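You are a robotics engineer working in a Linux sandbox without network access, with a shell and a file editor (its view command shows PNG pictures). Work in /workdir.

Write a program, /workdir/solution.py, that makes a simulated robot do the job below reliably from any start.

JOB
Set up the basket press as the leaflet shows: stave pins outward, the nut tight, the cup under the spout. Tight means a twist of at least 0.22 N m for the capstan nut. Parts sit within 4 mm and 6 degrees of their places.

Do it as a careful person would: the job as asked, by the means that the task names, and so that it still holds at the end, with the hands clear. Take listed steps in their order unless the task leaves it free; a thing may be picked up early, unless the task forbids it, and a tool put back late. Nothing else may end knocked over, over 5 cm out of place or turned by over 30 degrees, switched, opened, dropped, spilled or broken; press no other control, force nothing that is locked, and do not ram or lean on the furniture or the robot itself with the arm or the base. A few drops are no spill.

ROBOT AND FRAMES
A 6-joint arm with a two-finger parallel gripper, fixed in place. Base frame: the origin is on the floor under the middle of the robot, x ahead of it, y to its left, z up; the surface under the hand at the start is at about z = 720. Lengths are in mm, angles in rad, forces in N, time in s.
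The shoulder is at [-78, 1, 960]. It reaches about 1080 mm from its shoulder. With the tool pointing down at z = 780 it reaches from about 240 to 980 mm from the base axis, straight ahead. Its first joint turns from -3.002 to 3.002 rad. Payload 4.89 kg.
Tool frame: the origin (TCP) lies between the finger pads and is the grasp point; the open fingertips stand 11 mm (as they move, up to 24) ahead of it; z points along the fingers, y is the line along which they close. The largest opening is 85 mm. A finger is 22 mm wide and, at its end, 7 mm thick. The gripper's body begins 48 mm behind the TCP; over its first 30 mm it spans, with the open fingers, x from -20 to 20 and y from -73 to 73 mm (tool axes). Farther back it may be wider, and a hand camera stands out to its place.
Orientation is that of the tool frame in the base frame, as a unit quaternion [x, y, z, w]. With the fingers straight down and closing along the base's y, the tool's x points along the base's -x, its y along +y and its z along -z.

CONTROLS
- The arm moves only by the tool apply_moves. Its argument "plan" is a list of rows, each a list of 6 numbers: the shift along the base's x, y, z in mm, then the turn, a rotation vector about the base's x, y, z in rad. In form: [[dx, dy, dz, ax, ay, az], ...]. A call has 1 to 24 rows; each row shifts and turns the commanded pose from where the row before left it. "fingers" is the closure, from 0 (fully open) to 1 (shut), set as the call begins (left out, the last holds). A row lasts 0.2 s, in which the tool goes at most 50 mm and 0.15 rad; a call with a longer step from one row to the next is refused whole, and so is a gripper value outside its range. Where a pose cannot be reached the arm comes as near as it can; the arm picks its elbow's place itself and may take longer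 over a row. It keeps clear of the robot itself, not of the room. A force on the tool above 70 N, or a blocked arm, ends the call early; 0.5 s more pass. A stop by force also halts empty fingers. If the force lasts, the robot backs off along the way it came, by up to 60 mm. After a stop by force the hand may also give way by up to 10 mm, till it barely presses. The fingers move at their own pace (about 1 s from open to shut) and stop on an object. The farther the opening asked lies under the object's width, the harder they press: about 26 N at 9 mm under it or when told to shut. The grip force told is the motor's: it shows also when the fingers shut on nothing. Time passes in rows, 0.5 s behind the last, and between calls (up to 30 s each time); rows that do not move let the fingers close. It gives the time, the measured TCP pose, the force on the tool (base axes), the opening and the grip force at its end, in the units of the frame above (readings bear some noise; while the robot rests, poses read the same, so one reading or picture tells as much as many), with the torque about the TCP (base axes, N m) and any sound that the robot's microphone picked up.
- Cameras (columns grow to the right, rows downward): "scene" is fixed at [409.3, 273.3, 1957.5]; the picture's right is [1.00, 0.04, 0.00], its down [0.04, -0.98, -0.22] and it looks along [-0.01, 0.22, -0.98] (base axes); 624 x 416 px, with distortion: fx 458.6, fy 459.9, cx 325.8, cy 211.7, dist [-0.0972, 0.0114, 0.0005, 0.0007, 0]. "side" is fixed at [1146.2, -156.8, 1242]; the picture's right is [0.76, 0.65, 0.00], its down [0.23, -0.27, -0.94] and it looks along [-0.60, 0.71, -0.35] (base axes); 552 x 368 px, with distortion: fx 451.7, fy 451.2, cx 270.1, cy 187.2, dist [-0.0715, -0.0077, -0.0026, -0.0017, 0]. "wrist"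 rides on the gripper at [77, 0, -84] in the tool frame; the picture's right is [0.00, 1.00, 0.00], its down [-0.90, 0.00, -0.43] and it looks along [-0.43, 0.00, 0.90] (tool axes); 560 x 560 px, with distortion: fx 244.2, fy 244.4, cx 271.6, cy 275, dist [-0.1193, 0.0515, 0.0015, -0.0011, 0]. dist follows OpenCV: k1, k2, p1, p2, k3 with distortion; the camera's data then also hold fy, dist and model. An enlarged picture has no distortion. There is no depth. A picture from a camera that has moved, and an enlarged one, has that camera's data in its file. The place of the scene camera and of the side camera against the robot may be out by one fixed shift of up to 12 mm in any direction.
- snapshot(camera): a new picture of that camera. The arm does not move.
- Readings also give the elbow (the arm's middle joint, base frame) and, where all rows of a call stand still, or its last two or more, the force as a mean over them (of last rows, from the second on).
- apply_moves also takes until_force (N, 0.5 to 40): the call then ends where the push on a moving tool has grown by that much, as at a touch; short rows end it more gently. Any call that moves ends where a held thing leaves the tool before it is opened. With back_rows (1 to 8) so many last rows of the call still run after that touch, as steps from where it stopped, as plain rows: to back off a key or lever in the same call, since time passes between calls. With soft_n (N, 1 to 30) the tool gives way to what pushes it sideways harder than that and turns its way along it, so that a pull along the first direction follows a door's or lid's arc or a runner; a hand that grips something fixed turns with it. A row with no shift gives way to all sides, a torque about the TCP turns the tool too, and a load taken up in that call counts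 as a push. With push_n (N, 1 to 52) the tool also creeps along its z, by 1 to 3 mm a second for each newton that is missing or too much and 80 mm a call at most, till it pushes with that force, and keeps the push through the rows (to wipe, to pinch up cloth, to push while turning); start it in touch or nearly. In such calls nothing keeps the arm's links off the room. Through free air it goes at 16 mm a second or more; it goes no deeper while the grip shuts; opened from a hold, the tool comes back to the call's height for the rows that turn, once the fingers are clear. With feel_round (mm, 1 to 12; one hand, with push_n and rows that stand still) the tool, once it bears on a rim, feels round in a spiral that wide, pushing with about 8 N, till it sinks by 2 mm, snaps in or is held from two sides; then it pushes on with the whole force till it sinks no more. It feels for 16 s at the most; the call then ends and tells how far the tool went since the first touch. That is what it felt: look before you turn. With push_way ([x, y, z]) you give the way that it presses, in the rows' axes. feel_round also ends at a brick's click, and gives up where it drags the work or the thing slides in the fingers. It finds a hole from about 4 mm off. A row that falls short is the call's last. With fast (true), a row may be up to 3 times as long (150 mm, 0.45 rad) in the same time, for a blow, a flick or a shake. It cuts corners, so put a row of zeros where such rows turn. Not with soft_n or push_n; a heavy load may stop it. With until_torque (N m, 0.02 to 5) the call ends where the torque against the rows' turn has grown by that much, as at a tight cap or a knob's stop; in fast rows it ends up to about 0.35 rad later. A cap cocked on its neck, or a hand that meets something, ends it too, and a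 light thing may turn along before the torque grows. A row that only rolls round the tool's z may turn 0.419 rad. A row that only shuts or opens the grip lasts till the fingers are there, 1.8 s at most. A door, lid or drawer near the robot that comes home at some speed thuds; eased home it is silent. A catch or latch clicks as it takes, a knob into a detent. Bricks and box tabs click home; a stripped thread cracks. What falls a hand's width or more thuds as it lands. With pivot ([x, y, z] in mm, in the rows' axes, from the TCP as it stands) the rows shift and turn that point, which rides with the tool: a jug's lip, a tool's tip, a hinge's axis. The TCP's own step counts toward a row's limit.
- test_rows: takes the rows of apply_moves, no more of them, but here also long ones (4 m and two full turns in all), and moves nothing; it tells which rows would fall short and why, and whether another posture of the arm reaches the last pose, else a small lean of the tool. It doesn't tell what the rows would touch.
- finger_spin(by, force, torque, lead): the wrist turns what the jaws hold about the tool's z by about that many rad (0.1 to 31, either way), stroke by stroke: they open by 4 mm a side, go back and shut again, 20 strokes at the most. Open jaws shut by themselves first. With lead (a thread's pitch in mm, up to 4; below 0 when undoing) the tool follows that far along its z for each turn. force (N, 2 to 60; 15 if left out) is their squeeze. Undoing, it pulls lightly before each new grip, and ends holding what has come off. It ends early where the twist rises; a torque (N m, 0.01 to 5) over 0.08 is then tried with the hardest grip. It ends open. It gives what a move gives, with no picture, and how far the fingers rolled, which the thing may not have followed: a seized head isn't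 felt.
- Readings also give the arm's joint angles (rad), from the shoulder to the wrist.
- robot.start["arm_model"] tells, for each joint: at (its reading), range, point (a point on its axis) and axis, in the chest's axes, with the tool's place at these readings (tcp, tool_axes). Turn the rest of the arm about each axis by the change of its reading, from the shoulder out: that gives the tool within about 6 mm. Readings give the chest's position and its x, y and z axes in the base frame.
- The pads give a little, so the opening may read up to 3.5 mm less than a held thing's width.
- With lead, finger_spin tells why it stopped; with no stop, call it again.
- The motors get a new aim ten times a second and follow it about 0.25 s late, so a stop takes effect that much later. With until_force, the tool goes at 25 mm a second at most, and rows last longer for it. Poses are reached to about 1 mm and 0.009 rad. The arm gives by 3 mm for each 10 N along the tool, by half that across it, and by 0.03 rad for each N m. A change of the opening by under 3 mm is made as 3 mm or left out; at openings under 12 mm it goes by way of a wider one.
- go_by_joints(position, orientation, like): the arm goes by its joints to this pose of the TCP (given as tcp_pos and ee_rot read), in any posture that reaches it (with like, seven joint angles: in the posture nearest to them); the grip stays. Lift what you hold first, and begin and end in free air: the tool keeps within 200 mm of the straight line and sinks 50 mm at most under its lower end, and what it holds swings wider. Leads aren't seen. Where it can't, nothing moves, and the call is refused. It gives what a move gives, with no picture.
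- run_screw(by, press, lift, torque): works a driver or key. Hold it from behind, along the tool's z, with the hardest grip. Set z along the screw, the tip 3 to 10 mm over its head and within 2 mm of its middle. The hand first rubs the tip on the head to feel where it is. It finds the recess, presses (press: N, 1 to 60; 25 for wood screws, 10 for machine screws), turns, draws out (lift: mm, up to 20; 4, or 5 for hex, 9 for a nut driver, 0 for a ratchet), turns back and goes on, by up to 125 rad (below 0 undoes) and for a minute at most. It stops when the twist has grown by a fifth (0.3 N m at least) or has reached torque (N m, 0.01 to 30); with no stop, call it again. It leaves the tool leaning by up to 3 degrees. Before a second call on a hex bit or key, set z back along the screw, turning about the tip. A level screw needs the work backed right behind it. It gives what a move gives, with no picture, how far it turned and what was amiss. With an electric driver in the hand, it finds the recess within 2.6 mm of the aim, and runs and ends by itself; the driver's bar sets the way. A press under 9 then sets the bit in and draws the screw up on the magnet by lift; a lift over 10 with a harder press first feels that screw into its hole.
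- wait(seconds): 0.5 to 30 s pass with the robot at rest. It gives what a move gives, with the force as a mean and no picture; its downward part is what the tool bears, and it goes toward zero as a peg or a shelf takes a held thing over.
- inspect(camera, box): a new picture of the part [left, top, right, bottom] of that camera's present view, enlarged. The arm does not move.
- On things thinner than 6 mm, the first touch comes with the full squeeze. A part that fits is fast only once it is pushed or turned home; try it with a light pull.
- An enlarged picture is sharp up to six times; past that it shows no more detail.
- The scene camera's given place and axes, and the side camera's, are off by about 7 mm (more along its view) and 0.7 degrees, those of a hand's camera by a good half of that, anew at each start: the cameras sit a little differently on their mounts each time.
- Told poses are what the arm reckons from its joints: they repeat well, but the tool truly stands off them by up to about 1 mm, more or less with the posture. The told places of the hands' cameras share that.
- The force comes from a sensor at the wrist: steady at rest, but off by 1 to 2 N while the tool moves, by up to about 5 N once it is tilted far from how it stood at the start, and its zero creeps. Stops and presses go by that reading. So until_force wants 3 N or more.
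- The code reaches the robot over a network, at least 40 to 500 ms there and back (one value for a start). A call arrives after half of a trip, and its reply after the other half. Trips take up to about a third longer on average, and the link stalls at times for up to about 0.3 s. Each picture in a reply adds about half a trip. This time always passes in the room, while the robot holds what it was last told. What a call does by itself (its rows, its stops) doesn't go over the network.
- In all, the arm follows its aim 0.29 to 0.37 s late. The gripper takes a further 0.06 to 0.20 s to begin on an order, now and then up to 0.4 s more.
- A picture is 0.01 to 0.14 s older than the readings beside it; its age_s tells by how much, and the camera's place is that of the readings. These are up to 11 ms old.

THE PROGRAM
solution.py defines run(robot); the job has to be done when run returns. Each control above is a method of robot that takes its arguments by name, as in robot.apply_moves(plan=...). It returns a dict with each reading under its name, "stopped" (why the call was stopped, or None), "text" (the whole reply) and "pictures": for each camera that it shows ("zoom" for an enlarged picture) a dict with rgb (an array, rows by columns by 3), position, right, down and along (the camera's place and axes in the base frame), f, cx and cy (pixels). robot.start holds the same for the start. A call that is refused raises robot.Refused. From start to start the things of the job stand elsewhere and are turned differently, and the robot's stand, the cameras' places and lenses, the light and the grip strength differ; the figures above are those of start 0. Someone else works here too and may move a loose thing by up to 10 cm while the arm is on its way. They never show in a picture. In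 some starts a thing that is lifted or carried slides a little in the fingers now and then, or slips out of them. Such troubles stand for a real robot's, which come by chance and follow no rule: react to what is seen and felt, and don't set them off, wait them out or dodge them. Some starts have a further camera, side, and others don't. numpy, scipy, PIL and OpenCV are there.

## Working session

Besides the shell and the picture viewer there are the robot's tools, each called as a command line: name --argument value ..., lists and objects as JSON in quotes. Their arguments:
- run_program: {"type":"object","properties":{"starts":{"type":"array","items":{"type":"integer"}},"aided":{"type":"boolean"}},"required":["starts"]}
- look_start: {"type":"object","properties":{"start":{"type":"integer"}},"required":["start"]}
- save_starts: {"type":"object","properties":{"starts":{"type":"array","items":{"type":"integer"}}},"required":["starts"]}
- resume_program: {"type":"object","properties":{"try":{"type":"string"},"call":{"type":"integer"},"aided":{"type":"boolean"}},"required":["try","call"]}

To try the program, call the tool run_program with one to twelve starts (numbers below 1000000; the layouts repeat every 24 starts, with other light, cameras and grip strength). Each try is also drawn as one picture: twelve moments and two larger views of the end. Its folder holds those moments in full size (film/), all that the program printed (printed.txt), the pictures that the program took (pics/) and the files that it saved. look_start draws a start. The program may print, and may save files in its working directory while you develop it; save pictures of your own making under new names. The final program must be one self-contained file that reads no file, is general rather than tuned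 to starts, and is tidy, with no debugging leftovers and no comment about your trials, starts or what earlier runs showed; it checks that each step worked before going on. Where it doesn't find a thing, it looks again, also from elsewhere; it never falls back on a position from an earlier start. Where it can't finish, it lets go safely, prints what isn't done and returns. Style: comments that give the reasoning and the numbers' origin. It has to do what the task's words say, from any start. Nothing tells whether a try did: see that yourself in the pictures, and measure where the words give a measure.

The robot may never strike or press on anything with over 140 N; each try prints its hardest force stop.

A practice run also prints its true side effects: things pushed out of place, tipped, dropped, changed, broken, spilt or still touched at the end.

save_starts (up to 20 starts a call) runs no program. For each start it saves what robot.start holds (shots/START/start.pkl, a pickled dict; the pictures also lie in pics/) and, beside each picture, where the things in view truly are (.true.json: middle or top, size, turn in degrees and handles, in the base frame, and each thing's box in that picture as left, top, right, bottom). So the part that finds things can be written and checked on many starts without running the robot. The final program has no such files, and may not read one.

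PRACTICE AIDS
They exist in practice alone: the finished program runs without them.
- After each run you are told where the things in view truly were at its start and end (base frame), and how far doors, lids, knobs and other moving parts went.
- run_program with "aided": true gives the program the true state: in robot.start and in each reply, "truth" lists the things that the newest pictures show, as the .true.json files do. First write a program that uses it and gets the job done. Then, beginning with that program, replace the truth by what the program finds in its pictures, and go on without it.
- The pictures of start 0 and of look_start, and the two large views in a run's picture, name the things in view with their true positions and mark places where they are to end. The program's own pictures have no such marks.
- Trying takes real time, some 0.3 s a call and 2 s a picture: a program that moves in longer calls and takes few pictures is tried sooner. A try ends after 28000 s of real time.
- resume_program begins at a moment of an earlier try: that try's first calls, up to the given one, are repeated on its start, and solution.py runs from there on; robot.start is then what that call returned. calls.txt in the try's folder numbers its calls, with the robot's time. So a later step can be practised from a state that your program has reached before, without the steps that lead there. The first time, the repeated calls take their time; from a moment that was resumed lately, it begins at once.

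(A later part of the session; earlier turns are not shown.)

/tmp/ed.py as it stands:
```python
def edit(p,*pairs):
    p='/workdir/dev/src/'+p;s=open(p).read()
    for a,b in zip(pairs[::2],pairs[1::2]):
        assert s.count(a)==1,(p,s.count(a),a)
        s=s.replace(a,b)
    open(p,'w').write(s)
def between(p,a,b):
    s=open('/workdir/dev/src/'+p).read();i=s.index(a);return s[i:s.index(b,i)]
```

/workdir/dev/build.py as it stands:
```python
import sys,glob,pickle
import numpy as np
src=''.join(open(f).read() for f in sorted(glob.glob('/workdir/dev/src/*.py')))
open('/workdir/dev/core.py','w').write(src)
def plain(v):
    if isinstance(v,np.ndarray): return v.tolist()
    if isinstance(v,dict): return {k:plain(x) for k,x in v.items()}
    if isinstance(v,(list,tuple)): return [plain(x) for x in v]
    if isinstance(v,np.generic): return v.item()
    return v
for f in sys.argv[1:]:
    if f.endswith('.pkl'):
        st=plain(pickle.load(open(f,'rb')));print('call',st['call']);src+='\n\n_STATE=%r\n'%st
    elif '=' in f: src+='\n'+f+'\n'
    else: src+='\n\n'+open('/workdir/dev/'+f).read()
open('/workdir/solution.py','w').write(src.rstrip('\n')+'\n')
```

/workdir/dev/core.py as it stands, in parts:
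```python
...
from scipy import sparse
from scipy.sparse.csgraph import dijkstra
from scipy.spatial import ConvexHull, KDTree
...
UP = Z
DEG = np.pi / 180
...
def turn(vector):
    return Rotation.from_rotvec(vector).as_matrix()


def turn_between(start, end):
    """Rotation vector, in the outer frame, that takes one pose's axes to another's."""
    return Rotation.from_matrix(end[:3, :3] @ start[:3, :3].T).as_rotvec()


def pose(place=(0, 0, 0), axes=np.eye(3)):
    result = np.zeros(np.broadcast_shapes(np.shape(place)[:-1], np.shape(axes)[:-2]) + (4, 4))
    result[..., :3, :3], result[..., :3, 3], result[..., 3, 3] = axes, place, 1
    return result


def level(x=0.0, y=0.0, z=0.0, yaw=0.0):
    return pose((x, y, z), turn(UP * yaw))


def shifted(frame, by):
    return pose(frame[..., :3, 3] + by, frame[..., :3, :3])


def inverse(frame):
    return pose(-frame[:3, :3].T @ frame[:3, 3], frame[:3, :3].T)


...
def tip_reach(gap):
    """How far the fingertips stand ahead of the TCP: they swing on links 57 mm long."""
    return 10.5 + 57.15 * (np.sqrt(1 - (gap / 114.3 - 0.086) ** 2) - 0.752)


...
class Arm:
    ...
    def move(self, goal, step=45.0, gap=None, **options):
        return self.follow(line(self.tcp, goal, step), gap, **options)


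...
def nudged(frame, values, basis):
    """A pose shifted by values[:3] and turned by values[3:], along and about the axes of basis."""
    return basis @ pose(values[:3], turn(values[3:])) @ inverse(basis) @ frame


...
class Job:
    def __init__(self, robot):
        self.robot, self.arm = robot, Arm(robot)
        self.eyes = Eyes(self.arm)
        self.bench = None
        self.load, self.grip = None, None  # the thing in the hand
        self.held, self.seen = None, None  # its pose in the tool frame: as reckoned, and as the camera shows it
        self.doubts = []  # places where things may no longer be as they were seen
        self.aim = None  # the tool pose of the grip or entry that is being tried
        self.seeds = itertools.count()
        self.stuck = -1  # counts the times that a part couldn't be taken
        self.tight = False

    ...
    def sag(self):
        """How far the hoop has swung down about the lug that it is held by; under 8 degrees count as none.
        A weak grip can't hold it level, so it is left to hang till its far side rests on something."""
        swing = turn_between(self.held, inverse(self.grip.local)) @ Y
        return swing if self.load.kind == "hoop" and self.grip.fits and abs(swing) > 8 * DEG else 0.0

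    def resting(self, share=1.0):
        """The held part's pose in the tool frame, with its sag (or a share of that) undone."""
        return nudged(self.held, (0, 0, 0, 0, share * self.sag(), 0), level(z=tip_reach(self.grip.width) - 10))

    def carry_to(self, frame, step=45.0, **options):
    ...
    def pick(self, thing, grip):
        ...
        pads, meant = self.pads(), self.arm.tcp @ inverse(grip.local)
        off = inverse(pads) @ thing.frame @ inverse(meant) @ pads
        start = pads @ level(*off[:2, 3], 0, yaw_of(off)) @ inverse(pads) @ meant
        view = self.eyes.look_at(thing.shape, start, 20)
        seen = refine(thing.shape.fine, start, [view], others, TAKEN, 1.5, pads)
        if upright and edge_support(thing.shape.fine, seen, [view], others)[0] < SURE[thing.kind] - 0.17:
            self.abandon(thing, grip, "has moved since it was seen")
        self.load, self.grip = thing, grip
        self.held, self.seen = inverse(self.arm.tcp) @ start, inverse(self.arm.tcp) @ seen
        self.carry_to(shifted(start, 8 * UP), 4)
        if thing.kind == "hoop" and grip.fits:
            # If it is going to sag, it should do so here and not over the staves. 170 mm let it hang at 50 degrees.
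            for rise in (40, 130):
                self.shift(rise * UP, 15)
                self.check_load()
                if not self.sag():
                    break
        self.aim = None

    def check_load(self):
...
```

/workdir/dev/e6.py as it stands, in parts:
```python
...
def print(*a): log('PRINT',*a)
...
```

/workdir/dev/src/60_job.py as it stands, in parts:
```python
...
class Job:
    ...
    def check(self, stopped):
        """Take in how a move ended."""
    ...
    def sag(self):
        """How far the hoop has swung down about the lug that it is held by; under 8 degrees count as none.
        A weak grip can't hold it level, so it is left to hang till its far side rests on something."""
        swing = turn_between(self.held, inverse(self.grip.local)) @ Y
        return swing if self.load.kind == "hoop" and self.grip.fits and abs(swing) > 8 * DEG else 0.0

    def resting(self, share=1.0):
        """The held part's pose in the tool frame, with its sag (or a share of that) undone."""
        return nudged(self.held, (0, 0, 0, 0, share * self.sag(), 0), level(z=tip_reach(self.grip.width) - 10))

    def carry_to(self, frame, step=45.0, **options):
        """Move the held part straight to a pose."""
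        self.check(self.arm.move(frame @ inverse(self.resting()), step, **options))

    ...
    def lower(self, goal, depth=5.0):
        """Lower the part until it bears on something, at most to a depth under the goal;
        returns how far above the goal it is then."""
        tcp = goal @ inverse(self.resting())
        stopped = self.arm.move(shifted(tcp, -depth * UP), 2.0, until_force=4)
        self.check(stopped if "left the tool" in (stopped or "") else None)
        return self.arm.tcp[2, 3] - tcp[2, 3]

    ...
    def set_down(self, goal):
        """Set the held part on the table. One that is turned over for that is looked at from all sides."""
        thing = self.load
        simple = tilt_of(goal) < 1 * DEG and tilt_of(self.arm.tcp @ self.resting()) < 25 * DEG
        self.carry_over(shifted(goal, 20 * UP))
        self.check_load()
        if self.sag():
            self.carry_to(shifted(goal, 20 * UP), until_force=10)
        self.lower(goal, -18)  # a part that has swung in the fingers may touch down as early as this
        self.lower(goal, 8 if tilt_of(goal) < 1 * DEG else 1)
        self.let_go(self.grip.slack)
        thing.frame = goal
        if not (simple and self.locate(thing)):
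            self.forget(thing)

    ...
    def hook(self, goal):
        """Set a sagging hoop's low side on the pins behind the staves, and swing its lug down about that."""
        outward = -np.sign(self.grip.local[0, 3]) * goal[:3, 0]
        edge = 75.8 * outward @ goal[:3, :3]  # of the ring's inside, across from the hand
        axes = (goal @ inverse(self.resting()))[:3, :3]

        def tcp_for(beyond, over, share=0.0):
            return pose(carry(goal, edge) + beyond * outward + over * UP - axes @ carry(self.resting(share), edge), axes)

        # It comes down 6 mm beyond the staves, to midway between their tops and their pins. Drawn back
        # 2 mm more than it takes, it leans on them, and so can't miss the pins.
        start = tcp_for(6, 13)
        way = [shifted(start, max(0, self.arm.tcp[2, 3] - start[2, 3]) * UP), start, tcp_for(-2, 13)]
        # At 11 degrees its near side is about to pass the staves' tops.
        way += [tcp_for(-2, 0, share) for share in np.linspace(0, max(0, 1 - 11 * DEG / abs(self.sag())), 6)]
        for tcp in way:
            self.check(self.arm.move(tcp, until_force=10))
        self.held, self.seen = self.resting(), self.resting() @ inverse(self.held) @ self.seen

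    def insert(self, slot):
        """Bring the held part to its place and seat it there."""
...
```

```bash
cd /workdir; head -60 runs/032_start36/log.txt | cut -c1-240; ls runs/032_start36 | head -40
```

```text
[   1] STEP hoop call 458 t 904.9 MB 96
[   1] PICK hoop [-549.29   19.94    9.1 ] tilt 0 lean 0 pad [91.  0. 12.] w 14 30 call 458
[   5]    fit hoop moved [ 0.15  0.23  0.   -0.    0.   -0.56] score 0.76 v001
[  11]      rows t=918 3 0 {} -> [-599.89   95.83   26.3 ] F [-0.19 -0.72  1.08] T [0.17, -0.03, 0.04] gap 13.9 
[  12]    taken sup 0.66
[  17]    load SLID [  4.38  -0.28 -21.54  -0.14 -14.12   0.18] sup 0.87 v002
[  24]    load SLID [  8.01   0.03 -34.23  -0.24 -21.6    0.02] sup 0.88 v003
[  24]   INSERT [  0.    0.  144.2] 0 call 470
[  47]    load SLID [-1.45 -0.46 -9.17  0.27 -3.46  0.09] sup 0.56 v004
[  47]    HOOK sag 39 [ 95.56   0.   394.7 ]
[  69]    hooked [ 93.16   0.28 205.5 ] [-1.6  0.   1.1]
[  71]      rows t=968 1 None {'until_force': 4} -> [ 93.44   0.42 205.2 ] F [-2.7  1.   0.1] T [0.05, 0.03, 0.09] gap 13.9 stopped in row 1: touch
[  71] PRINT Trying again: the hand met something on its way.
[  79]    SWUNG? [ 10.1   -0.52 -18.7   -0.27 -11.04   0.12] 0.30 0.70 v005
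[  79]    load SLID [  9.98  -0.43 -18.65  -0.26 -11.04   0.08] sup 0.67 v006
[  79]   SETDOWN [-550.   20.    0.] tilt 0 call 486
[ 104]    load SLID [  6.12   0.84 -25.93   0.21 -18.26  -0.55] sup 0.81 v007
[ 111]    lower 18.4 F [-0.2  0.5  0.4]
[ 114]      rows t=1004 14 None {'until_force': 4} -> [-483.01   87.3    29.5 ] F [-0.4 -0.5  0.6] T [0.07, 0.04, 0.05] gap 13.9 stopped in row 11: touch
[ 114]    lower 2.3 F [-0.4 -0.5  0.6]
[ 118]    fit hoop moved [ 2.35  0.11  0.   -0.    0.   -0.29] score 0.64 v008
[ 118] REVIEW [ 93.44   0.42 205.2 ] call 496
[ 141] STEP hoop call 511 t 1044.2 MB 187
[ 141] PICK hoop [-548.42   21.73    9.1 ] tilt 0 lean 0 pad [-91.   0.  12.] w 14 30 call 511
[ 146]    fit hoop moved [ 0.36  0.35  0.    0.   -0.    0.71] score 0.72 v009
[ 152]      rows t=1063 3 0 {} -> [-612.74  -42.76   26.4 ] F [ 0.06 -0.31  0.84] T [-0.03, -0.09, -0.01] gap 13.9 
[ 153]    taken sup 0.62
[ 159]    load SLID [ -4.27   0.23 -20.15  -0.07  13.55   0.19] sup 0.85 v010
[ 165]    load SLID [ -6.64  -0.4  -31.1    0.26  19.36  -0.1 ] sup 0.84 v011
[ 165]   INSERT [  0.    0.  144.2] 180 call 524
[ 190]    load SLID [-0.99 -0.21 -8.87 -0.02  6.   -0.27] sup 0.78 v012
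[ 190]    HOOK sag 39 [ 94.79  -0.07 390.6 ]
[ 211]    hooked [ 92.17  -0.85 202.2 ] [-0.7  0.6  0.7]
[ 215]    load SLID [ -5.8   -0.17 -17.27  -0.13  10.16  -0.19] sup 0.80 v013
[ 217]    press [ 0.05 -0.25  0.07]
[ 220]    lower 28.6 F [-0.9  0.   0.5]
[ 224]      rows t=1124 17 None {'until_force': 4} -> [ 93.58   0.14 171.9 ] F [-0.3  0.4  1.1] T [-0.04, 0.07, 0.01] gap 13.9 stopped in row 16: touch
[ 224]    lower 1.9 F [-0.3  0.4  1.1]
[ 228]    fit hoop moved [-2.04  0.07  0.   -0.   -0.    0.89] score 0.57 v014
[ 228] STEP plate call 546 t 1130.1 MB 187
[ 233] PICK plate [234.46 135.    14.05] tilt 0 lean 15 pad [-20.78  28.15  26.9 ] w 15.5 31.5 call 546
[ 237]    fit plate moved [ 0.04 -0.71  0.   -0.   -0.   -0.2 ] score 0.88 v015
[ 242]      rows t=1147 3 0 {} -> [209.53 138.19  40.5 ] F [-0.37  0.68  0.65] T [-0.12, -0.04, 0.03] gap 15.8 
[ 242]    taken sup 0.74
[ 244]   INSERT [  0.   0. 140.] 180 call 554
[ 253]    load ok [ 0.13 -0.17 -0.17  0.34  0.    0.26] sup 0.77 v016
[ 258]    load ok [-0.01 -0.12 -0.11  0.22 -0.   -0.02] sup 0.74 v017
[ 259]    press [ 0.09 -0.12 -0.14]
[ 261]    lower 6.2 F [-0.3  0.  -0.2]
[ 263]      rows t=1168 6 None {'until_force': 4} -> [ 24.86 -29.57 180.7 ] F [-0.2  0.2  1. ] T [-0.06, -0.06, -0.03] gap 15.8 stopped in row 6: touch
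[ 263]    lower 0.3 F [-0.2  0.2  1. ]
[ 267]    fit plate moved [-0.99  0.44  0.   -0.   -0.   -0.3 ] score 0.78 v018
[ 267] STEP plate call 569 t 1173.8 MB 187
[ 269] PICK plate [ 415.86 -170.71   14.05] tilt 0 lean 15 pad [-20.78  28.15  26.9 ] w 15.5 31.5 call 569
[ 273]    fit plate moved [ 0.47  0.32  0.   -0.   -0.   -0.2 ] score 0.88 v019
[ 278]      rows t=1190 3 0 {} -> [ 423.7  -193.69   41.2 ] F [-0.53  0.44 -0.34] T [-0.08, -0.05, -0.03] gap 15.8 
[ 278]    taken sup 0.79
[ 280]   INSERT [  0.   0. 140.] 0 call 577
[ 289]    load ok [-0.17 -0.15  0.3  -0.6   0.   -0.34] sup 0.74 v020
[ 295]    load ok [ 0.1   0.48  0.1  -0.19 -0.    0.2 ] sup 0.76 v021
calls.txt
film
film.png
log.txt
pics
printed.txt
solution.py
state_0458_hoop.pkl
state_0496_review.pkl
state_0511_hoop.pkl
state_0546_plate.pkl
state_0569_plate.pkl
v001_hoop.jpg
v002_held.jpg
v003_held.jpg
v004_held.jpg
v005_swung.jpg
v006_held.jpg
v007_held.jpg
v008_hoop.jpg
v009_hoop.jpg
v010_held.jpg
v011_held.jpg
v012_held.jpg
v013_held.jpg
v014_hoop.jpg
v015_plate.jpg
v016_held.jpg
v017_held.jpg
v018_plate.jpg
v019_plate.jpg
v020_held.jpg
v021_held.jpg
```

```bash
cd /workdir/dev; cat > /tmp/e.py <<'EOF'
import sys; sys.path.insert(0,'/tmp')
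from ed import *
f='/workdir/dev/src/60_job.py'
edit(f,'''        # At 11 degrees its near side is about to pass the staves' tops.
        way += [tcp_for(-2, 0, share) for share in np.linspace(0, max(0, 1 - 11 * DEG / abs(self.sag())), 6)]
        for tcp in way:
            self.check(self.arm.move(tcp, until_force=10))
        self.held, self.seen = self.resting(), self.resting() @ inverse(self.held) @ self.seen
''','''        # As it levels, it is eased off the staves again; the last 6 mm are left to be felt.
        way += [tcp_for(2 * (share - 1), 6 * share, share) for share in np.linspace(0, 1, 8)]
        for tcp in way:
            self.check(self.arm.move(tcp, until_force=10))
        self.held, self.seen = self.resting(), self.resting() @ inverse(self.held) @ self.seen
''')
edit(f,'''            if self.sag():
                self.hook(goal)
            else:
                self.carry_to(gate, until_force=4)
''','''            if self.sag():
                self.hook(goal)
                if self.lower(goal) < home:
                    return
            self.carry_to(gate, until_force=4)
''')
EOF
python3 /tmp/e.py; sed -n '/def insert/,/def place/p' src/60_job.py
```

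```text
    def insert(self, slot):
        """Bring the held part to its place and seat it there."""
        thing, goal = self.load, self.bench.press @ slot
        outward, height, mouth, home, pokes = ENTRIES[thing.kind]
        if length(thing.middle - carry(goal, thing.shape.middle)) > 20:
            gate = gate_of(self.bench, thing.kind, goal)
            self.carry_over(gate)
            shows = self.check_load()
            tcp = goal @ inverse(self.resting())
            if not shows or strain(tcp) == np.inf or self.bench.room(tcp, self.grip.width, self.bench.solids(thing)) < 0.3:
                raise Trouble(f"the {thing.kind} has slid too far in the fingers")
            if self.sag():
                self.hook(goal)
            else:
                self.carry_to(gate, until_force=4)
            if outward:
                self.carry_to(shifted(goal, height * UP), until_force=4)
        self.carry_to(shifted(goal, (mouth + 7) * UP), until_force=4)
        self.check_load()
        goal, rim = self.local_press() @ slot, mouth
        self.aim = goal @ inverse(self.resting())
        for poke in pokes:
            aim = goal @ pose((*poke, 0))
            self.carry_to(shifted(aim, (rim + 5) * UP), until_force=6)
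            rest = self.lower(aim, -rim - 2.5)
            if rest < rim + 3.5 or not self.arm.reply["stopped"]:
                rest = self.lower(aim)
            if rest < home:
                return
            rim = max(mouth, rest)
            self.shift(4 * UP)
        raise Trouble(f"the {thing.kind} doesn't go down into its place")

    def place(self, slot):Traceback (most recent call last):
  File "/tmp/e.py", line 4, in <module>
    edit(f,'''        # At 11 degrees its near side is about to pass the staves' tops.
    ~~~~^^^^^^^^^^^^^^^^^^^^^^^^^^^^^^^^^^^^^^^^^^^^^^^^^^^^^^^^^^^^^^^^^^^^^^^^^^^^^^
            way += [tcp_for(-2, 0, share) for share in np.linspace(0, max(0, 1 - 11 * DEG / abs(self.sag())), 6)]
            ^^^^^^^^^^^^^^^^^^^^^^^^^^^^^^^^^^^^^^^^^^^^^^^^^^^^^^^^^^^^^^^^^^^^^^^^^^^^^^^^^^^^^^^^^^^^^^^^^^^^^
    ...<7 lines>...
            self.held, self.seen = self.resting(), self.resting() @ inverse(self.held) @ self.seen
            ^^^^^^^^^^^^^^^^^^^^^^^^^^^^^^^^^^^^^^^^^^^^^^^^^^^^^^^^^^^^^^^^^^^^^^^^^^^^^^^^^^^^^^
    ''')
    ^^^^
  File "/tmp/ed.py", line 2, in edit
    p='/workdir/dev/src/'+p;s=open(p).read()
                              ~~~~^^^
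FileNotFoundError: [Errno 2] No such file or directory: '/workdir/dev/src//workdir/dev/src/60_job.py'
```

```bash
cd /workdir/dev; cat > /tmp/e.py <<'EOF'
import sys; sys.path.insert(0,'/tmp')
from ed import *
f='60_job.py'
edit(f,'''        # At 11 degrees its near side is about to pass the staves' tops.
        way += [tcp_for(-2, 0, share) for share in np.linspace(0, max(0, 1 - 11 * DEG / abs(self.sag())), 6)]
        for tcp in way:
            self.check(self.arm.move(tcp, until_force=10))
        self.held, self.seen = self.resting(), self.resting() @ inverse(self.held) @ self.seen
''','''        # As it levels, it is eased off the staves again; the last 6 mm are left to be felt.
        way += [tcp_for(2 * (share - 1), 6 * share, share) for share in np.linspace(0, 1, 8)]
        for tcp in way:
            self.check(self.arm.move(tcp, until_force=10))
        self.held, self.seen = self.resting(), self.resting() @ inverse(self.held) @ self.seen
        self.lower(goal)
''')
edit(f,'''            if self.sag():
                self.hook(goal)
            else:
                self.carry_to(gate, until_force=4)
''','''            if self.sag():
                self.hook(goal)
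                return
            self.carry_to(gate, until_force=4)
''')
EOF
python3 /tmp/e.py; python3 build.py hooks.py e6.py ../runs/030_start36/state_0457_hoop.pkl "_LIMIT=[110]"; python3 lint.py core.py | grep -v "unused local"
```

```text
call 457
unused globals ['ALONG_X', 'NUT_ARM']
no attr self.__dict__ 528
unused methods []
long lines [1039, 1071, 1094, 1102, 1141, 1271, 1501, 1529, 1675, 1678, 1718, 1793, 2243]
```

resume_program --try "030_start36" --call 456

```text
start 36: the program ran to its end; ended at 1004 s after 46 calls; force stops 0; side effects: none; picture: runs/033_start36/film.png
truly, at the start (base frame, mm): press stave middle [470.0, 77.0, 769.0], turned -165.0 degrees; press stave middle [392.0, 446.0, 769.0], turned -94.0 degrees; press stave middle [677.0, 427.0, 769.0], turned -126.0 degrees; press stave middle [357.0, 280.0, 769.0], turned -1.0 degrees; press stave middle [437.0, 626.0, 769.0], turned 120.0 degrees; press stave middle [496.0, 428.0, 769.0], turned -44.0 degrees; press stave middle [468.0, 529.0, 769.0], turned -150.0 degrees; press stave middle [333.0, 527.0, 769.0], turned 77.0 degrees; press stave middle [753.0, 328.0, 769.0], turned 159.0 degrees; press stave middle [400.0, 581.0, 769.0], turned -32.0 degrees; steel hoop middle [1075.0, -103.0, 729.0], turned -139.0 degrees; pulp bag middle [304.0, 388.0, 745.0], turned -124.0 degrees; half plate middle [960.0, 92.0, 734.0], turned -67.0 degrees; pressing block middle [440.0, 254.0, 735.0], turned 168.0 degrees; pulp bag middle [529.0, 202.0, 745.0], turned -143.0 degrees; half plate middle [873.0, -252.0, 734.0], turned 52.0 degrees
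truly, at the end (base frame, mm): press stave middle [711.0, 232.0, 841.0], turned -9.0 degrees; press stave middle [669.0, 224.0, 841.0], turned 27.0 degrees; press stave middle [650.0, 114.0, 841.0], turned 135.0 degrees; press stave middle [689.0, 93.0, 841.0], turned 171.0 degrees; press stave middle [632.0, 152.0, 841.0], turned 99.0 degrees; press stave middle [732.0, 99.0, 841.0], turned -153.0 degrees; press stave middle [770.0, 174.0, 841.0], turned -81.0 degrees; press stave middle [750.0, 212.0, 841.0], turned -45.0 degrees; press stave middle [763.0, 131.0, 841.0], turned -117.0 degrees; press stave middle [639.0, 194.0, 841.0], turned 63.0 degrees; steel hoop middle [704.0, 161.0, 873.0], turned 134.0 degrees; pulp bag middle [677.0, 140.0, 835.0], turned 137.0 degrees; half plate middle [960.0, 92.0, 734.0], turned -67.0 degrees; pressing block middle [440.0, 254.0, 735.0], turned 168.0 degrees; pulp bag middle [725.0, 186.0, 835.0], turned -46.0 degrees; half plate middle [873.0, -252.0, 734.0], turned 52.0 degrees
```

```bash
cd /workdir; head -20 runs/033_start36/log.txt | cut -c1-240; cd dev; sed -n 260,520p src/50_plan.py
```

```text
[   0] STEP hoop call 458 t 904.9 MB 96
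[   1] PICK hoop [-549.29   19.94    9.1 ] tilt 0 lean 0 pad [91.  0. 12.] w 14 30 call 458
[   4]    fit hoop moved [ 0.22  0.27  0.   -0.    0.   -0.55] score 0.76 v001
[   9]      rows t=918 3 0 {} -> [-599.18   95.69   26.2 ] F [-0.02 -0.06  0.88] T [0.04, 0.02, -0.01] gap 13.9 
[  10]    taken sup 0.67
[  16]    load SLID [  4.28  -0.66 -21.73  -0.16 -14.01   0.2 ] sup 0.89 v002
[  22]    load SLID [  6.09   0.11 -28.22  -0.2  -17.67  -0.  ] sup 0.88 v003
[  22]   INSERT [  0.    0.  144.2] 0 call 470
[  45]    load SLID [-1.1  -0.07 -8.86  0.47 -3.7   0.2 ] sup 0.60 v004
[  45]    HOOK sag 35 [ 93.09  -0.07 384.1 ]
[  71]      rows t=972 6 None {'until_force': 4} -> [ 96.34  -0.49 171.3 ] F [-0.3  0.4  1.3] T [0.09, -0.01, 0.0] gap 13.9 stopped in row 6: touch
[  71]    lower -2.0 F [-0.3  0.4  1.3]
[  71]    hooked [ 96.34  -0.49 171.3 ] [-0.3  0.4  1.3]
[  75]    fit hoop moved [ 4.82  1.47  0.   -0.    0.   -0.41] score 0.68 v005
[  75] PRINT Trying again: the hoop isn't seen in its place.
[  75] REVIEW [  4.82   1.47 153.3 ] call 489
[  93]    doubted [('stave', [-64.0, -20.0, 121.0], np.float64(0.29))]
[  98]    seek stave [-62.05 -20.17 121.19] tilt 3 score 0.56 v006
[ 114]    seek hoop [  4.79   1.57 153.79] tilt 0 score 0.78 v007
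[ 119]    seek stave [-62.14 -20.16 121.2 ] tilt 3 score 0.65 v008
            places[~reachable(gates @ grip.local), j] = np.inf
    at_pick, known = taking(bench, things, options), {}

    def at_place(k, j):
        tcp = goals[k] @ options[j].local
        key = np.int32(np.round(tcp * 100)).tobytes()  # a round part gives the same pose in many ways
        if key not in known:
            # The fingers go in shut. Should they nudge a neighbour as they open, that is towards its own place.
            known[key] = crowding(bench, tcp, options[j].width, bench.solids(*things))
        return known[key]

    @functools.lru_cache(maxsize=None)
    def best_goal(j):
        best = cheapest(places[:, j], lambda k: at_place(k, j), 3)
        return (best[0], places[best[0], j] - places[:, j].min() + at_place(best[0], j)) if best else (None, np.inf)

    best = cheapest(picks + places.min(0), lambda i, j: at_pick(i, j) + (at_pick(i, j) < np.inf and best_goal(j)[1]))
    return best and (things[best[0]], options[best[1]], goals[best_goal(best[1])[0]])


def free_spots(bench, thing, count=8):
    """Places on the table, in easy reach and near the thing, that lie well away from everything else."""
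    grid = np.array([(x, y, 0) for x in np.arange(BENCH[0] + 150, BENCH[1] - 200, 15.0)
                     for y in np.arange(BENCH[2] + 30, BENCH[3] - 150, 15.0)])
    free = grid[:, 1] - BENCH[2]
    points = carry(bench.press, grid)
    for shape, frame in bench.solids(thing):
        free = np.minimum(free, KDTree(carry(frame, shape.cloud[::3])[:, :2]).query(points[:, :2])[0])
    free -= length((thing.shape.hull - thing.shape.middle)[:, :2]).max()
    distance = length(points[:, :2] - SHOULDER[:2])
    merit = np.minimum(free, 90) - 0.5 * np.maximum(np.abs(distance - 620) - 120, 0) - 0.1 * length(points - thing.middle)
    merit[free < 12] = -np.inf
    spots = []
    while len(spots) < count and merit.max() > -np.inf:
        spots.append(points[merit.argmax()])
        merit[length(points - spots[-1]) < 60] = -np.inf
    return spots


@functools.lru_cache(maxsize=None)
def landings(kind):
    """Ways in a part's frame that may point down as it is let go on the table, the height of its
    middle of weight then, and a cost: for its fall, and for the work left if it doesn't end upright."""
    shape, rests = SHAPES[kind], np.array([-Z, *RESTS[kind]])
    arms = shape.hull - shape.face.mean(0)
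    steps = np.arange(800)  # a golden spiral spreads these over the sphere, 7 degrees apart
    ways = np.r_[unit(rests), Rotation.from_euler("yz", np.c_[np.arccos(1 - (steps + 0.5) / 400), 2.39996 * steps]).apply(Z)]
    ends = ways
    for _ in range(400):  # it rolls over its lowest corner till its middle of weight can sink no more
        corner = arms[(ends @ arms.T).argmax(1)]
        ends = unit(ends - 0.008 * unit(corner - ends * (corner * ends).sum(1, keepdims=True)))
    tilts = np.arccos(-ends[:, 2])
    sure = (np.abs(tilts - tilts[:, None]) * (ways @ ways.T > np.cos(11 * DEG))).max(1) < 0.5
    falls = (ways @ arms.T).max(1) - (ends @ arms.T).max(1)
    costs = np.where(tilts < 0.1, 0, 15 + 20 * tilts) + np.where(falls < 0.1, 0, 4 + falls / 4)
    keep = sure | (np.arange(len(ways)) < len(rests))
    return ways[keep], (shape.hull @ ways[keep].T).max(0), costs[keep]


def releases(kind, grip):
    """For each of the landings: the cost of letting the part go so from a grip, and how far over
    the table that has to be for the hand to stay clear of it."""
    ways, depths, costs = landings(kind)
    down = ways @ grip.local[:3, :3]
    rises = np.maximum(0, (down @ hand_at(round(grip.slack)).hull.T).max(1) + ways @ grip.local[:3, 3] + 1.5 - depths)
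    leans = np.arccos(np.clip(down[:, 2], -1, 1))
    sound = (leans < MOST_LEAN - 2 * DEG) & (np.abs(down[:, 1]) < MOST_CANT) & (rises < (0.01 if kind == "stave" else 20))
    return np.where(sound, costs + (leans / (25 * DEG)) ** 2 + 3 * np.maximum(0, -down[:, 0]) + 2 * np.sqrt(rises), np.inf), rises


def on_spots(shape, axes, spots):
    """Poses of a shape that is turned so, then in any way about the vertical, and touches the table on a spot."""
    axes = turn(np.outer(np.arange(0, 360, 20) * DEG, UP)) @ axes
    under = (axes @ shape.middle) * (1, 1, 0) + np.outer((shape.hull @ axes[:, 2].T).min(0), UP)
    return pose(np.array(spots)[:, None] - under, axes).reshape(-1, 4, 4)


def plan_aside(bench, thing, goals=None, held=None):
    """A (grip, pose) that puts a thing on a free spot: upright if it can be, else as nearly so as it can,
    and turned so that it can go on to one of the goals. held is the grip by which it is in the hand already."""
    kind, spots, others = thing.kind, free_spots(bench, thing), bench.solids(thing)
    if not spots:
        return None
    usable = [(0, held)]
    if not held:
        options = grips(kind)
        costs, at_pick = grip_costs([thing.frame], options)[0], taking(bench, [thing], options)
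        totals = np.array([cost + (cost < np.inf and releases(kind, grip)[0].min()) for cost, grip in zip(costs, options)])
        roomy = ((costs[j] + at_pick(0, j), options[j]) for j in np.argsort(totals)[:np.isfinite(totals).sum()])
        usable = itertools.islice((entry for entry in roomy if entry[0] < np.inf), 30)
    choices = []
    for cost, grip in usable:
        later, rises = releases(kind, grip)
        for k in np.argsort(later)[:3]:
            frames = shifted(on_spots(thing.shape, facing_down(landings(kind)[0][k]), spots), rises[k] * UP)
            choices.append((grip, frames, cost + later[k] + grip_costs(frames, [grip])[:, 0] / 2 + np.arange(len(frames)) / 40))
    onward = {}

    def extra(i, k):
        grip, moved = choices[i][0], Thing(kind, choices[i][1][k])
        tcp, key = moved.frame @ grip.local, np.int32(np.round(moved.frame * 20)).tobytes()
        cost = crowding(bench, tcp, grip.slack, others) if slips_past(moved, tcp, grip.slack) else np.inf
        if cost < np.inf and goals is not None and moved.standing and key not in onward:
            trial = Bench(bench.press, [t for t in bench.things if t is not thing])
            # It may land a little askew, so it has to go on from 8 degrees either way.
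            askew = (Thing(kind, nudged(moved.frame, (0, 0, 0, 0, 0, a), pose(moved.middle))) for a in (-0.14, 0.14))
            onward[key] = 0 if len(onward) < 40 and all(plan_transfer(trial, [t], goals) for t in askew) else 15
        return cost + onward.get(key, 0)

    best = choices and cheapest(np.array([choice[2] for choice in choices]), extra)
    return best and (choices[best[0]][0], choices[best[0]][1][best[1]])


def drag_shift(bench, thing):
    """The level shift that best takes a thing into the clear and into easy reach, or None if it is hemmed in."""
    points = carry(thing.frame, thing.shape.cloud[::3])
    near = KDTree(np.concatenate([carry(frame, shape.cloud) for shape, frame in bench.solids(thing)]))
    shifts = turn(np.outer(np.arange(0, 360, 15) * DEG, UP))[:, None, :, 0] * np.arange(12, 70, 4.0)[:, None]
    apart = np.minimum(near.query(points + shifts[:, :, None], distance_upper_bound=25)[0], 25)
    blocked = np.maximum.accumulate((apart < 2.5).sum(2), 1) > (near.query(points)[0] < 2.5).sum() + 2
    to_edge = carry(inverse(bench.press), thing.middle + shifts)[..., 1] - BENCH[2]
    blocked |= to_edge < min(40, carry(inverse(bench.press), thing.middle)[1] - BENCH[2])
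    beyond = np.maximum(np.abs(length((thing.middle + shifts - SHOULDER)[..., :2]) - 620) - 240, 0)
    merits = np.where(blocked, -np.inf, apart.mean(2) + apart.min(2) - length(shifts) / 40 - beyond / 3)
    return None if blocked.all() else shifts[np.unravel_index(merits.argmax(), merits.shape)]


def plan_drag(bench, thing):
    """A tool pose whose shut fingertips bear on a thing, and a shift to draw it by; or None."""
    shift, others = drag_shift(bench, thing), bench.solids(thing)
    if shift is None:
        return None
    points = carry(thing.frame, thing.shape.cloud)
    if thing.kind == "hoop":  # it is hooked just inside its rim
        spots = thing.middle + 70 * turn(np.outer(np.arange(-40, 41, 20) * DEG, UP)) @ unit(shift)
    else:
        spots = thinned(carry(thing.frame, thing.shape.face[thing.shape.normal @ thing.frame[2, :3] > 0.5]), 6.0)
    # The fingertips land on the highest point within their half width; that should be the spot itself, near the middle.
    groups = KDTree(points[:, :2]).query_ball_point(spots[:, :2], 14)
    peaks = np.array([points[group, 2].max(initial=TABLE) for group in groups])
    aims = length((spots - thing.middle)[:, :2]) / 8 + peaks - spots[:, 2]
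    axes = np.concatenate([tool_axes(np.arange(0, 360, 15) * DEG, tilt * DEG) for tilt in (0, 15, 30, 45, 55)])
    corner = np.outer(np.sign(axes[:, 2, 0].round(2)), -11 * X) + tip_reach(0) * Z  # the fingertips' lowest edge
    tcps = pose(np.c_[spots[:, :2], peaks + 2][:, None] - (axes @ corner[..., None])[..., 0], axes)

    def extra(*k):
        ends = (tcps[k], shifted(tcps[k], shift))
        # Should the thing roll out from under them, the fingertips sink to the table.
        sunken = shifted(ends[1], (TABLE + 2 - peaks[k[0]]) * UP)
        if bench.link_room(sunken, others) < 0:
            return np.inf
        return sum(crowding(bench, end, 0, others) for end in ends)

    best = cheapest(aims[:, None] + strain(tcps) + strain(shifted(tcps, shift)), extra)
    return best and (tcps[best], shift)


class Terrain:
    """The height of the bench and of what is on it, widened by margins, for planning how a part
    is carried. A part is carried low, over bare table where it can be, so that a fall does no harm."""

    CELL = 2.5
    CORNER = np.array([BENCH[0] - 50, BENCH[2] - 600])
    HEADROOM = 20.0  # twice the farthest that a part slides in the fingers

    def __init__(self, bench, load):
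        self.press = bench.press
        x, y = np.meshgrid(np.arange(self.CORNER[0], BENCH[1] + 100, self.CELL),
                           np.arange(self.CORNER[1], BENCH[3] + 50, self.CELL), indexing="ij")
        room = np.float32(JUG_CORNER[2] * ((x > JUG_CORNER[0]) & (y > JUG_CORNER[1])))
        sure = self._heights(room, bench.solids(load, *bench.loose(), *[t for t in bench.things if t.kind not in ORDER]))
        loose = self._heights(room, [(t.shape, t.frame) for t in bench.things if t is not load and t.slot is None])
        self.near = np.maximum(self._widened(sure, 7), self._widened(loose, 16))
        self.far = self._widened(self.near, LINK_RADIUS)
        for heights, margin in ((self.near, 15), (self.far, LINK_RADIUS + 5)):
            heights[(x < BENCH[0] + margin) | (y > BENCH[3] - margin)] = 999  # the walls

    def _cells(self, points):
        cells = np.int32((carry(inverse(self.press), points)[..., :2] - self.CORNER) / self.CELL)
        return cells[..., 0], cells[..., 1]

    def _heights(self, room, solids):
        heights = room.copy()
        for shape, frame in solids:
            points = carry(frame, shape.cloud)
            i, j = self._cells(points)
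            np.maximum.at(heights, (i.clip(0, len(room) - 1), j.clip(0, room.shape[1] - 1)), points[:, 2] - TABLE)
        return heights

    def _widened(self, heights, by):
        return cv2.dilate(heights, cv2.getStructuringElement(cv2.MORPH_ELLIPSE, (2 * round(by / self.CELL) + 1,) * 2))

    def _under(self, heights, points):
        i, j = self._cells(points)
        return TABLE + heights[i.clip(0, len(heights) - 1), j.clip(0, heights.shape[1] - 1)]

    def lifted(self, tcps, part, hand):
        """The poses, each as low as the part's points, the hand's and the arm's links can go."""
        rises = []
        for chunk in np.array_split(tcps, len(tcps) // 200 + 1):
            needs = [self._under(heights, points) + margin - points[..., 2] for heights, points, margin in (
                (self.near, carry(chunk, part), self.HEADROOM), (self.near, carry(chunk, hand), 10),
                (self.far, links(chunk), LINK_RADIUS + 10))]
            rises.append(np.concatenate(needs, 1).max(1))
        return shifted(tcps, np.outer(np.concatenate(rises), UP))

    def route(self, start, end, part, hand):
        """Poses of the tool from over one pose to over another, or None if the arm reaches no way.
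        part and hand are points in the tool frame."""
        middle = (part.min(0) + part.max(0)) / 2
        ends = carry(np.array([start, end]), [middle])[:, 0]
        first, last = attitude(start, ends[0]), attitude(end, ends[1])

        def poses_at(places, shares):
            axes = axes_at(places, first + np.outer(shares, last - first))
            return self.lifted(pose(places - axes @ middle, axes), part, hand)

        def share_at(places):
            gone, left = (np.maximum(length((places - e)[:, :2]) - 15, 1e-6) for e in ends)
            return gone / (gone + left)

        step = 15.0
        grid = np.stack(np.meshgrid(np.arange(BENCH[0] + 40, BENCH[1] - 40, step),
                                    np.arange(BENCH[2] + 10, BENCH[3] - 40, step), [0.0], indexing="ij"), -1)[:, :, 0]
        places = carry(self.press, grid.reshape(-1, 3))
        tcps = poses_at(places, share_at(places))
        fall = carry(tcps, part[::8])[..., 2].min(1) - TABLE
        # The harm of a fall grows with its height, and near the table's edge or the press.
        harm = (1 + fall / 40 + 30 * np.maximum(0, 1 - (grid[..., 1].ravel() - BENCH[2]) / (110 + fall))
                + 2 * (length(grid.reshape(-1, 3)) < 150))
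        harm += 1e3 * ~reachable(tcps) + 60 * np.maximum(0, 0.6 - joints(shifted(tcps, 25 * UP))[1])
        a, b = KDTree(places).query_pairs(2.3 * step, output_type="ndarray").T
        costs = length(np.c_[places[a] - places[b], fall[a] - fall[b]]) * (harm[a] + harm[b])
        source, target = (length((places - e)[:, :2]).argmin() for e in ends)
        before = dijkstra(sparse.csr_matrix((costs, (a, b)), (len(places),) * 2), False, target, True)[1]
        nodes = [source]
        while nodes[-1] != target:
            nodes.append(before[nodes[-1]])
        way = np.r_[ends[:1], places[nodes[1:-1]], ends[1:]]
        along = np.r_[0, np.cumsum(length(np.diff(way[:, :2], axis=0)) + 1e-6)]
        marks = np.linspace(0, 1, int(along[-1] / 3 + length(last - first) / 0.03) + 2)
        way = np.c_[np.interp(marks * along[-1], along, way[:, 0]), np.interp(marks * along[-1], along, way[:, 1]), 0 * marks + TABLE]
        tcps = poses_at(way, share_at(way) if length((ends[1] - ends[0])[:2]) > 60 else marks)
        # Hold each height for 12 mm either way, as the arm cuts corners, and climb no steeper than 2 in 1.
        heights = np.maximum(carry(tcps, [middle])[:, 0, 2], np.where(marks == 0, ends[0, 2], 0) + np.where(marks == 1, ends[1, 2], 0))
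        apart = np.abs(marks - marks[:, None]) * along[-1]
        rises = (heights - 2 * np.maximum(apart - 12, 0)).max(1) - carry(tcps, [middle])[:, 0, 2]
        tcps = shifted(tcps, np.outer(rises, UP))
        return list(tcps) if reachable(tcps).all() else None
```

```bash
cd /workdir/dev; cat > /tmp/e.py <<'EOF'
import sys; sys.path.insert(0,'/tmp')
from ed import *
f='60_job.py'
edit(f,'''        self.held, self.seen = None, None  # its pose in the tool frame: as reckoned, and as the camera shows it
''','''        # Its pose in the tool frame: as it was taken, as it is reckoned now, and as the camera shows it.
        self.taken, self.held, self.seen = None, None, None
''','''        swing = turn_between(self.held, inverse(self.grip.local)) @ Y
''','''        swing = turn_between(self.held, self.taken) @ Y
''','''        return nudged(self.held, (0, 0, 0, 0, share * self.sag(), 0), level(z=tip_reach(self.grip.width) - 10))
''','''        if not self.sag():
            return self.held
        return expm(share * logm(self.taken @ inverse(self.held))).real @ self.held  # along the arc that it swung on
''','''        self.held, self.seen = inverse(self.arm.tcp) @ start, inverse(self.arm.tcp) @ seen
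        self.carry_to(shifted(start, 8 * UP), 4)
        if thing.kind == "hoop" and grip.fits:
''','''        self.taken = self.held = inverse(self.arm.tcp) @ start
        self.seen = inverse(self.arm.tcp) @ seen
        on_table = thing.standing
        self.carry_to(shifted(start, 8 * UP), 4)
        if thing.kind == "hoop" and grip.fits and on_table:
''')
edit('00_head.py','''from scipy.sparse.csgraph''','''from scipy.linalg import expm, logm
from scipy.sparse.csgraph''')
EOF
python3 /tmp/e.py; python3 build.py hooks.py e6.py ../runs/030_start36/state_0457_hoop.pkl "_LIMIT=[90]"; python3 lint.py core.py | grep -v "unused local"; python3 -c "
import scipy; print(scipy.__version__)
from core import *
import time
A=pose((3,0,5),turn([0.01,0.6,0]));t=time.time();print(expm(0.5*logm(A)),time.time()-t)"
```

```text
call 457
unused globals ['ALONG_X', 'NUT_ARM']
no attr self.__dict__ 529
unused methods []
long lines [1040, 1072, 1095, 1103, 1142, 1272, 1502, 1530, 1676, 1679, 1719, 1795, 2249]
1.16.1
[[ 9.55336582e-01  7.44390295e-04  2.95518968e-01  1.12216116e+00]
 [ 7.44390295e-04  9.99987593e-01 -4.92531613e-03  6.29731401e-03]
 [-2.95518968e-01  4.92531613e-03  9.55324176e-01  2.72670330e+00]
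 [ 4.15618004e-18 -5.25446072e-19 -2.76069055e-20  1.00000000e+00]] 0.01369166374206543
```

resume_program --try "030_start36" --call 456

```text
start 36: the program ran to its end; ended at 996 s after 39 calls; force stops 0; side effects: bp plate1 is still touched; picture: runs/034_start36/film.png
truly, at the start (base frame, mm): press stave middle [470.0, 77.0, 769.0], turned -165.0 degrees; press stave middle [392.0, 446.0, 769.0], turned -94.0 degrees; press stave middle [677.0, 427.0, 769.0], turned -126.0 degrees; press stave middle [357.0, 280.0, 769.0], turned -1.0 degrees; press stave middle [437.0, 626.0, 769.0], turned 120.0 degrees; press stave middle [496.0, 428.0, 769.0], turned -44.0 degrees; press stave middle [468.0, 529.0, 769.0], turned -150.0 degrees; press stave middle [333.0, 527.0, 769.0], turned 77.0 degrees; press stave middle [753.0, 328.0, 769.0], turned 159.0 degrees; press stave middle [400.0, 581.0, 769.0], turned -32.0 degrees; steel hoop middle [1075.0, -103.0, 729.0], turned -139.0 degrees; pulp bag middle [304.0, 388.0, 745.0], turned -124.0 degrees; half plate middle [960.0, 92.0, 734.0], turned -67.0 degrees; pressing block middle [440.0, 254.0, 735.0], turned 168.0 degrees; pulp bag middle [529.0, 202.0, 745.0], turned -143.0 degrees; half plate middle [873.0, -252.0, 734.0], turned 52.0 degrees
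truly, at the end (base frame, mm): press stave middle [711.0, 232.0, 841.0], turned -9.0 degrees; press stave middle [668.0, 225.0, 841.0], turned 27.0 degrees; press stave middle [650.0, 113.0, 841.0], turned 135.0 degrees; press stave middle [689.0, 93.0, 841.0], turned 171.0 degrees; press stave middle [630.0, 152.0, 841.0], turned 99.0 degrees; press stave middle [732.0, 99.0, 841.0], turned -153.0 degrees; press stave middle [770.0, 174.0, 841.0], turned -81.0 degrees; press stave middle [750.0, 212.0, 841.0], turned -45.0 degrees; press stave middle [763.0, 131.0, 841.0], turned -117.0 degrees; press stave middle [637.0, 195.0, 841.0], turned 64.0 degrees; steel hoop middle [701.0, 163.0, 873.0], turned 135.0 degrees; pulp bag middle [677.0, 140.0, 835.0], turned 137.0 degrees; half plate middle [960.0, 92.0, 734.0], turned -67.0 degrees; pressing block middle [440.0, 254.0, 735.0], turned 168.0 degrees; pulp bag middle [725.0, 186.0, 835.0], turned -46.0 degrees; half plate middle [873.0, -252.0, 734.0], turned 52.0 degrees
```

```bash
cd /workdir/dev; head -8 ../runs/034_start36/log.txt | cut -c1-200 >/dev/null; grep -A4 HOOK ../runs/034_start36/log.txt | cut -c1-200; python3 build.py hooks.py e6.py; cp -r src src_035
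```

```text
[  43]    HOOK sag 34 [ 91.04   0.14 377.1 ]
[  70]      rows t=972 6 None {'until_force': 4} -> [ 90.54   0.21 170.6 ] F [-0.4 -0.5  1.7] T [-0.04, -0.06, 0.0] gap 13.9 stopped in row 6: touch
[  70]    lower 0.0 F [-0.4 -0.5  1.7]
[  70]    hooked [ 90.54   0.21 170.6 ] [-0.4 -0.5  1.7]
[  74]    fit hoop moved [-0.41  0.76  0.   -0.    0.   -0.54] score 0.77 v005
```

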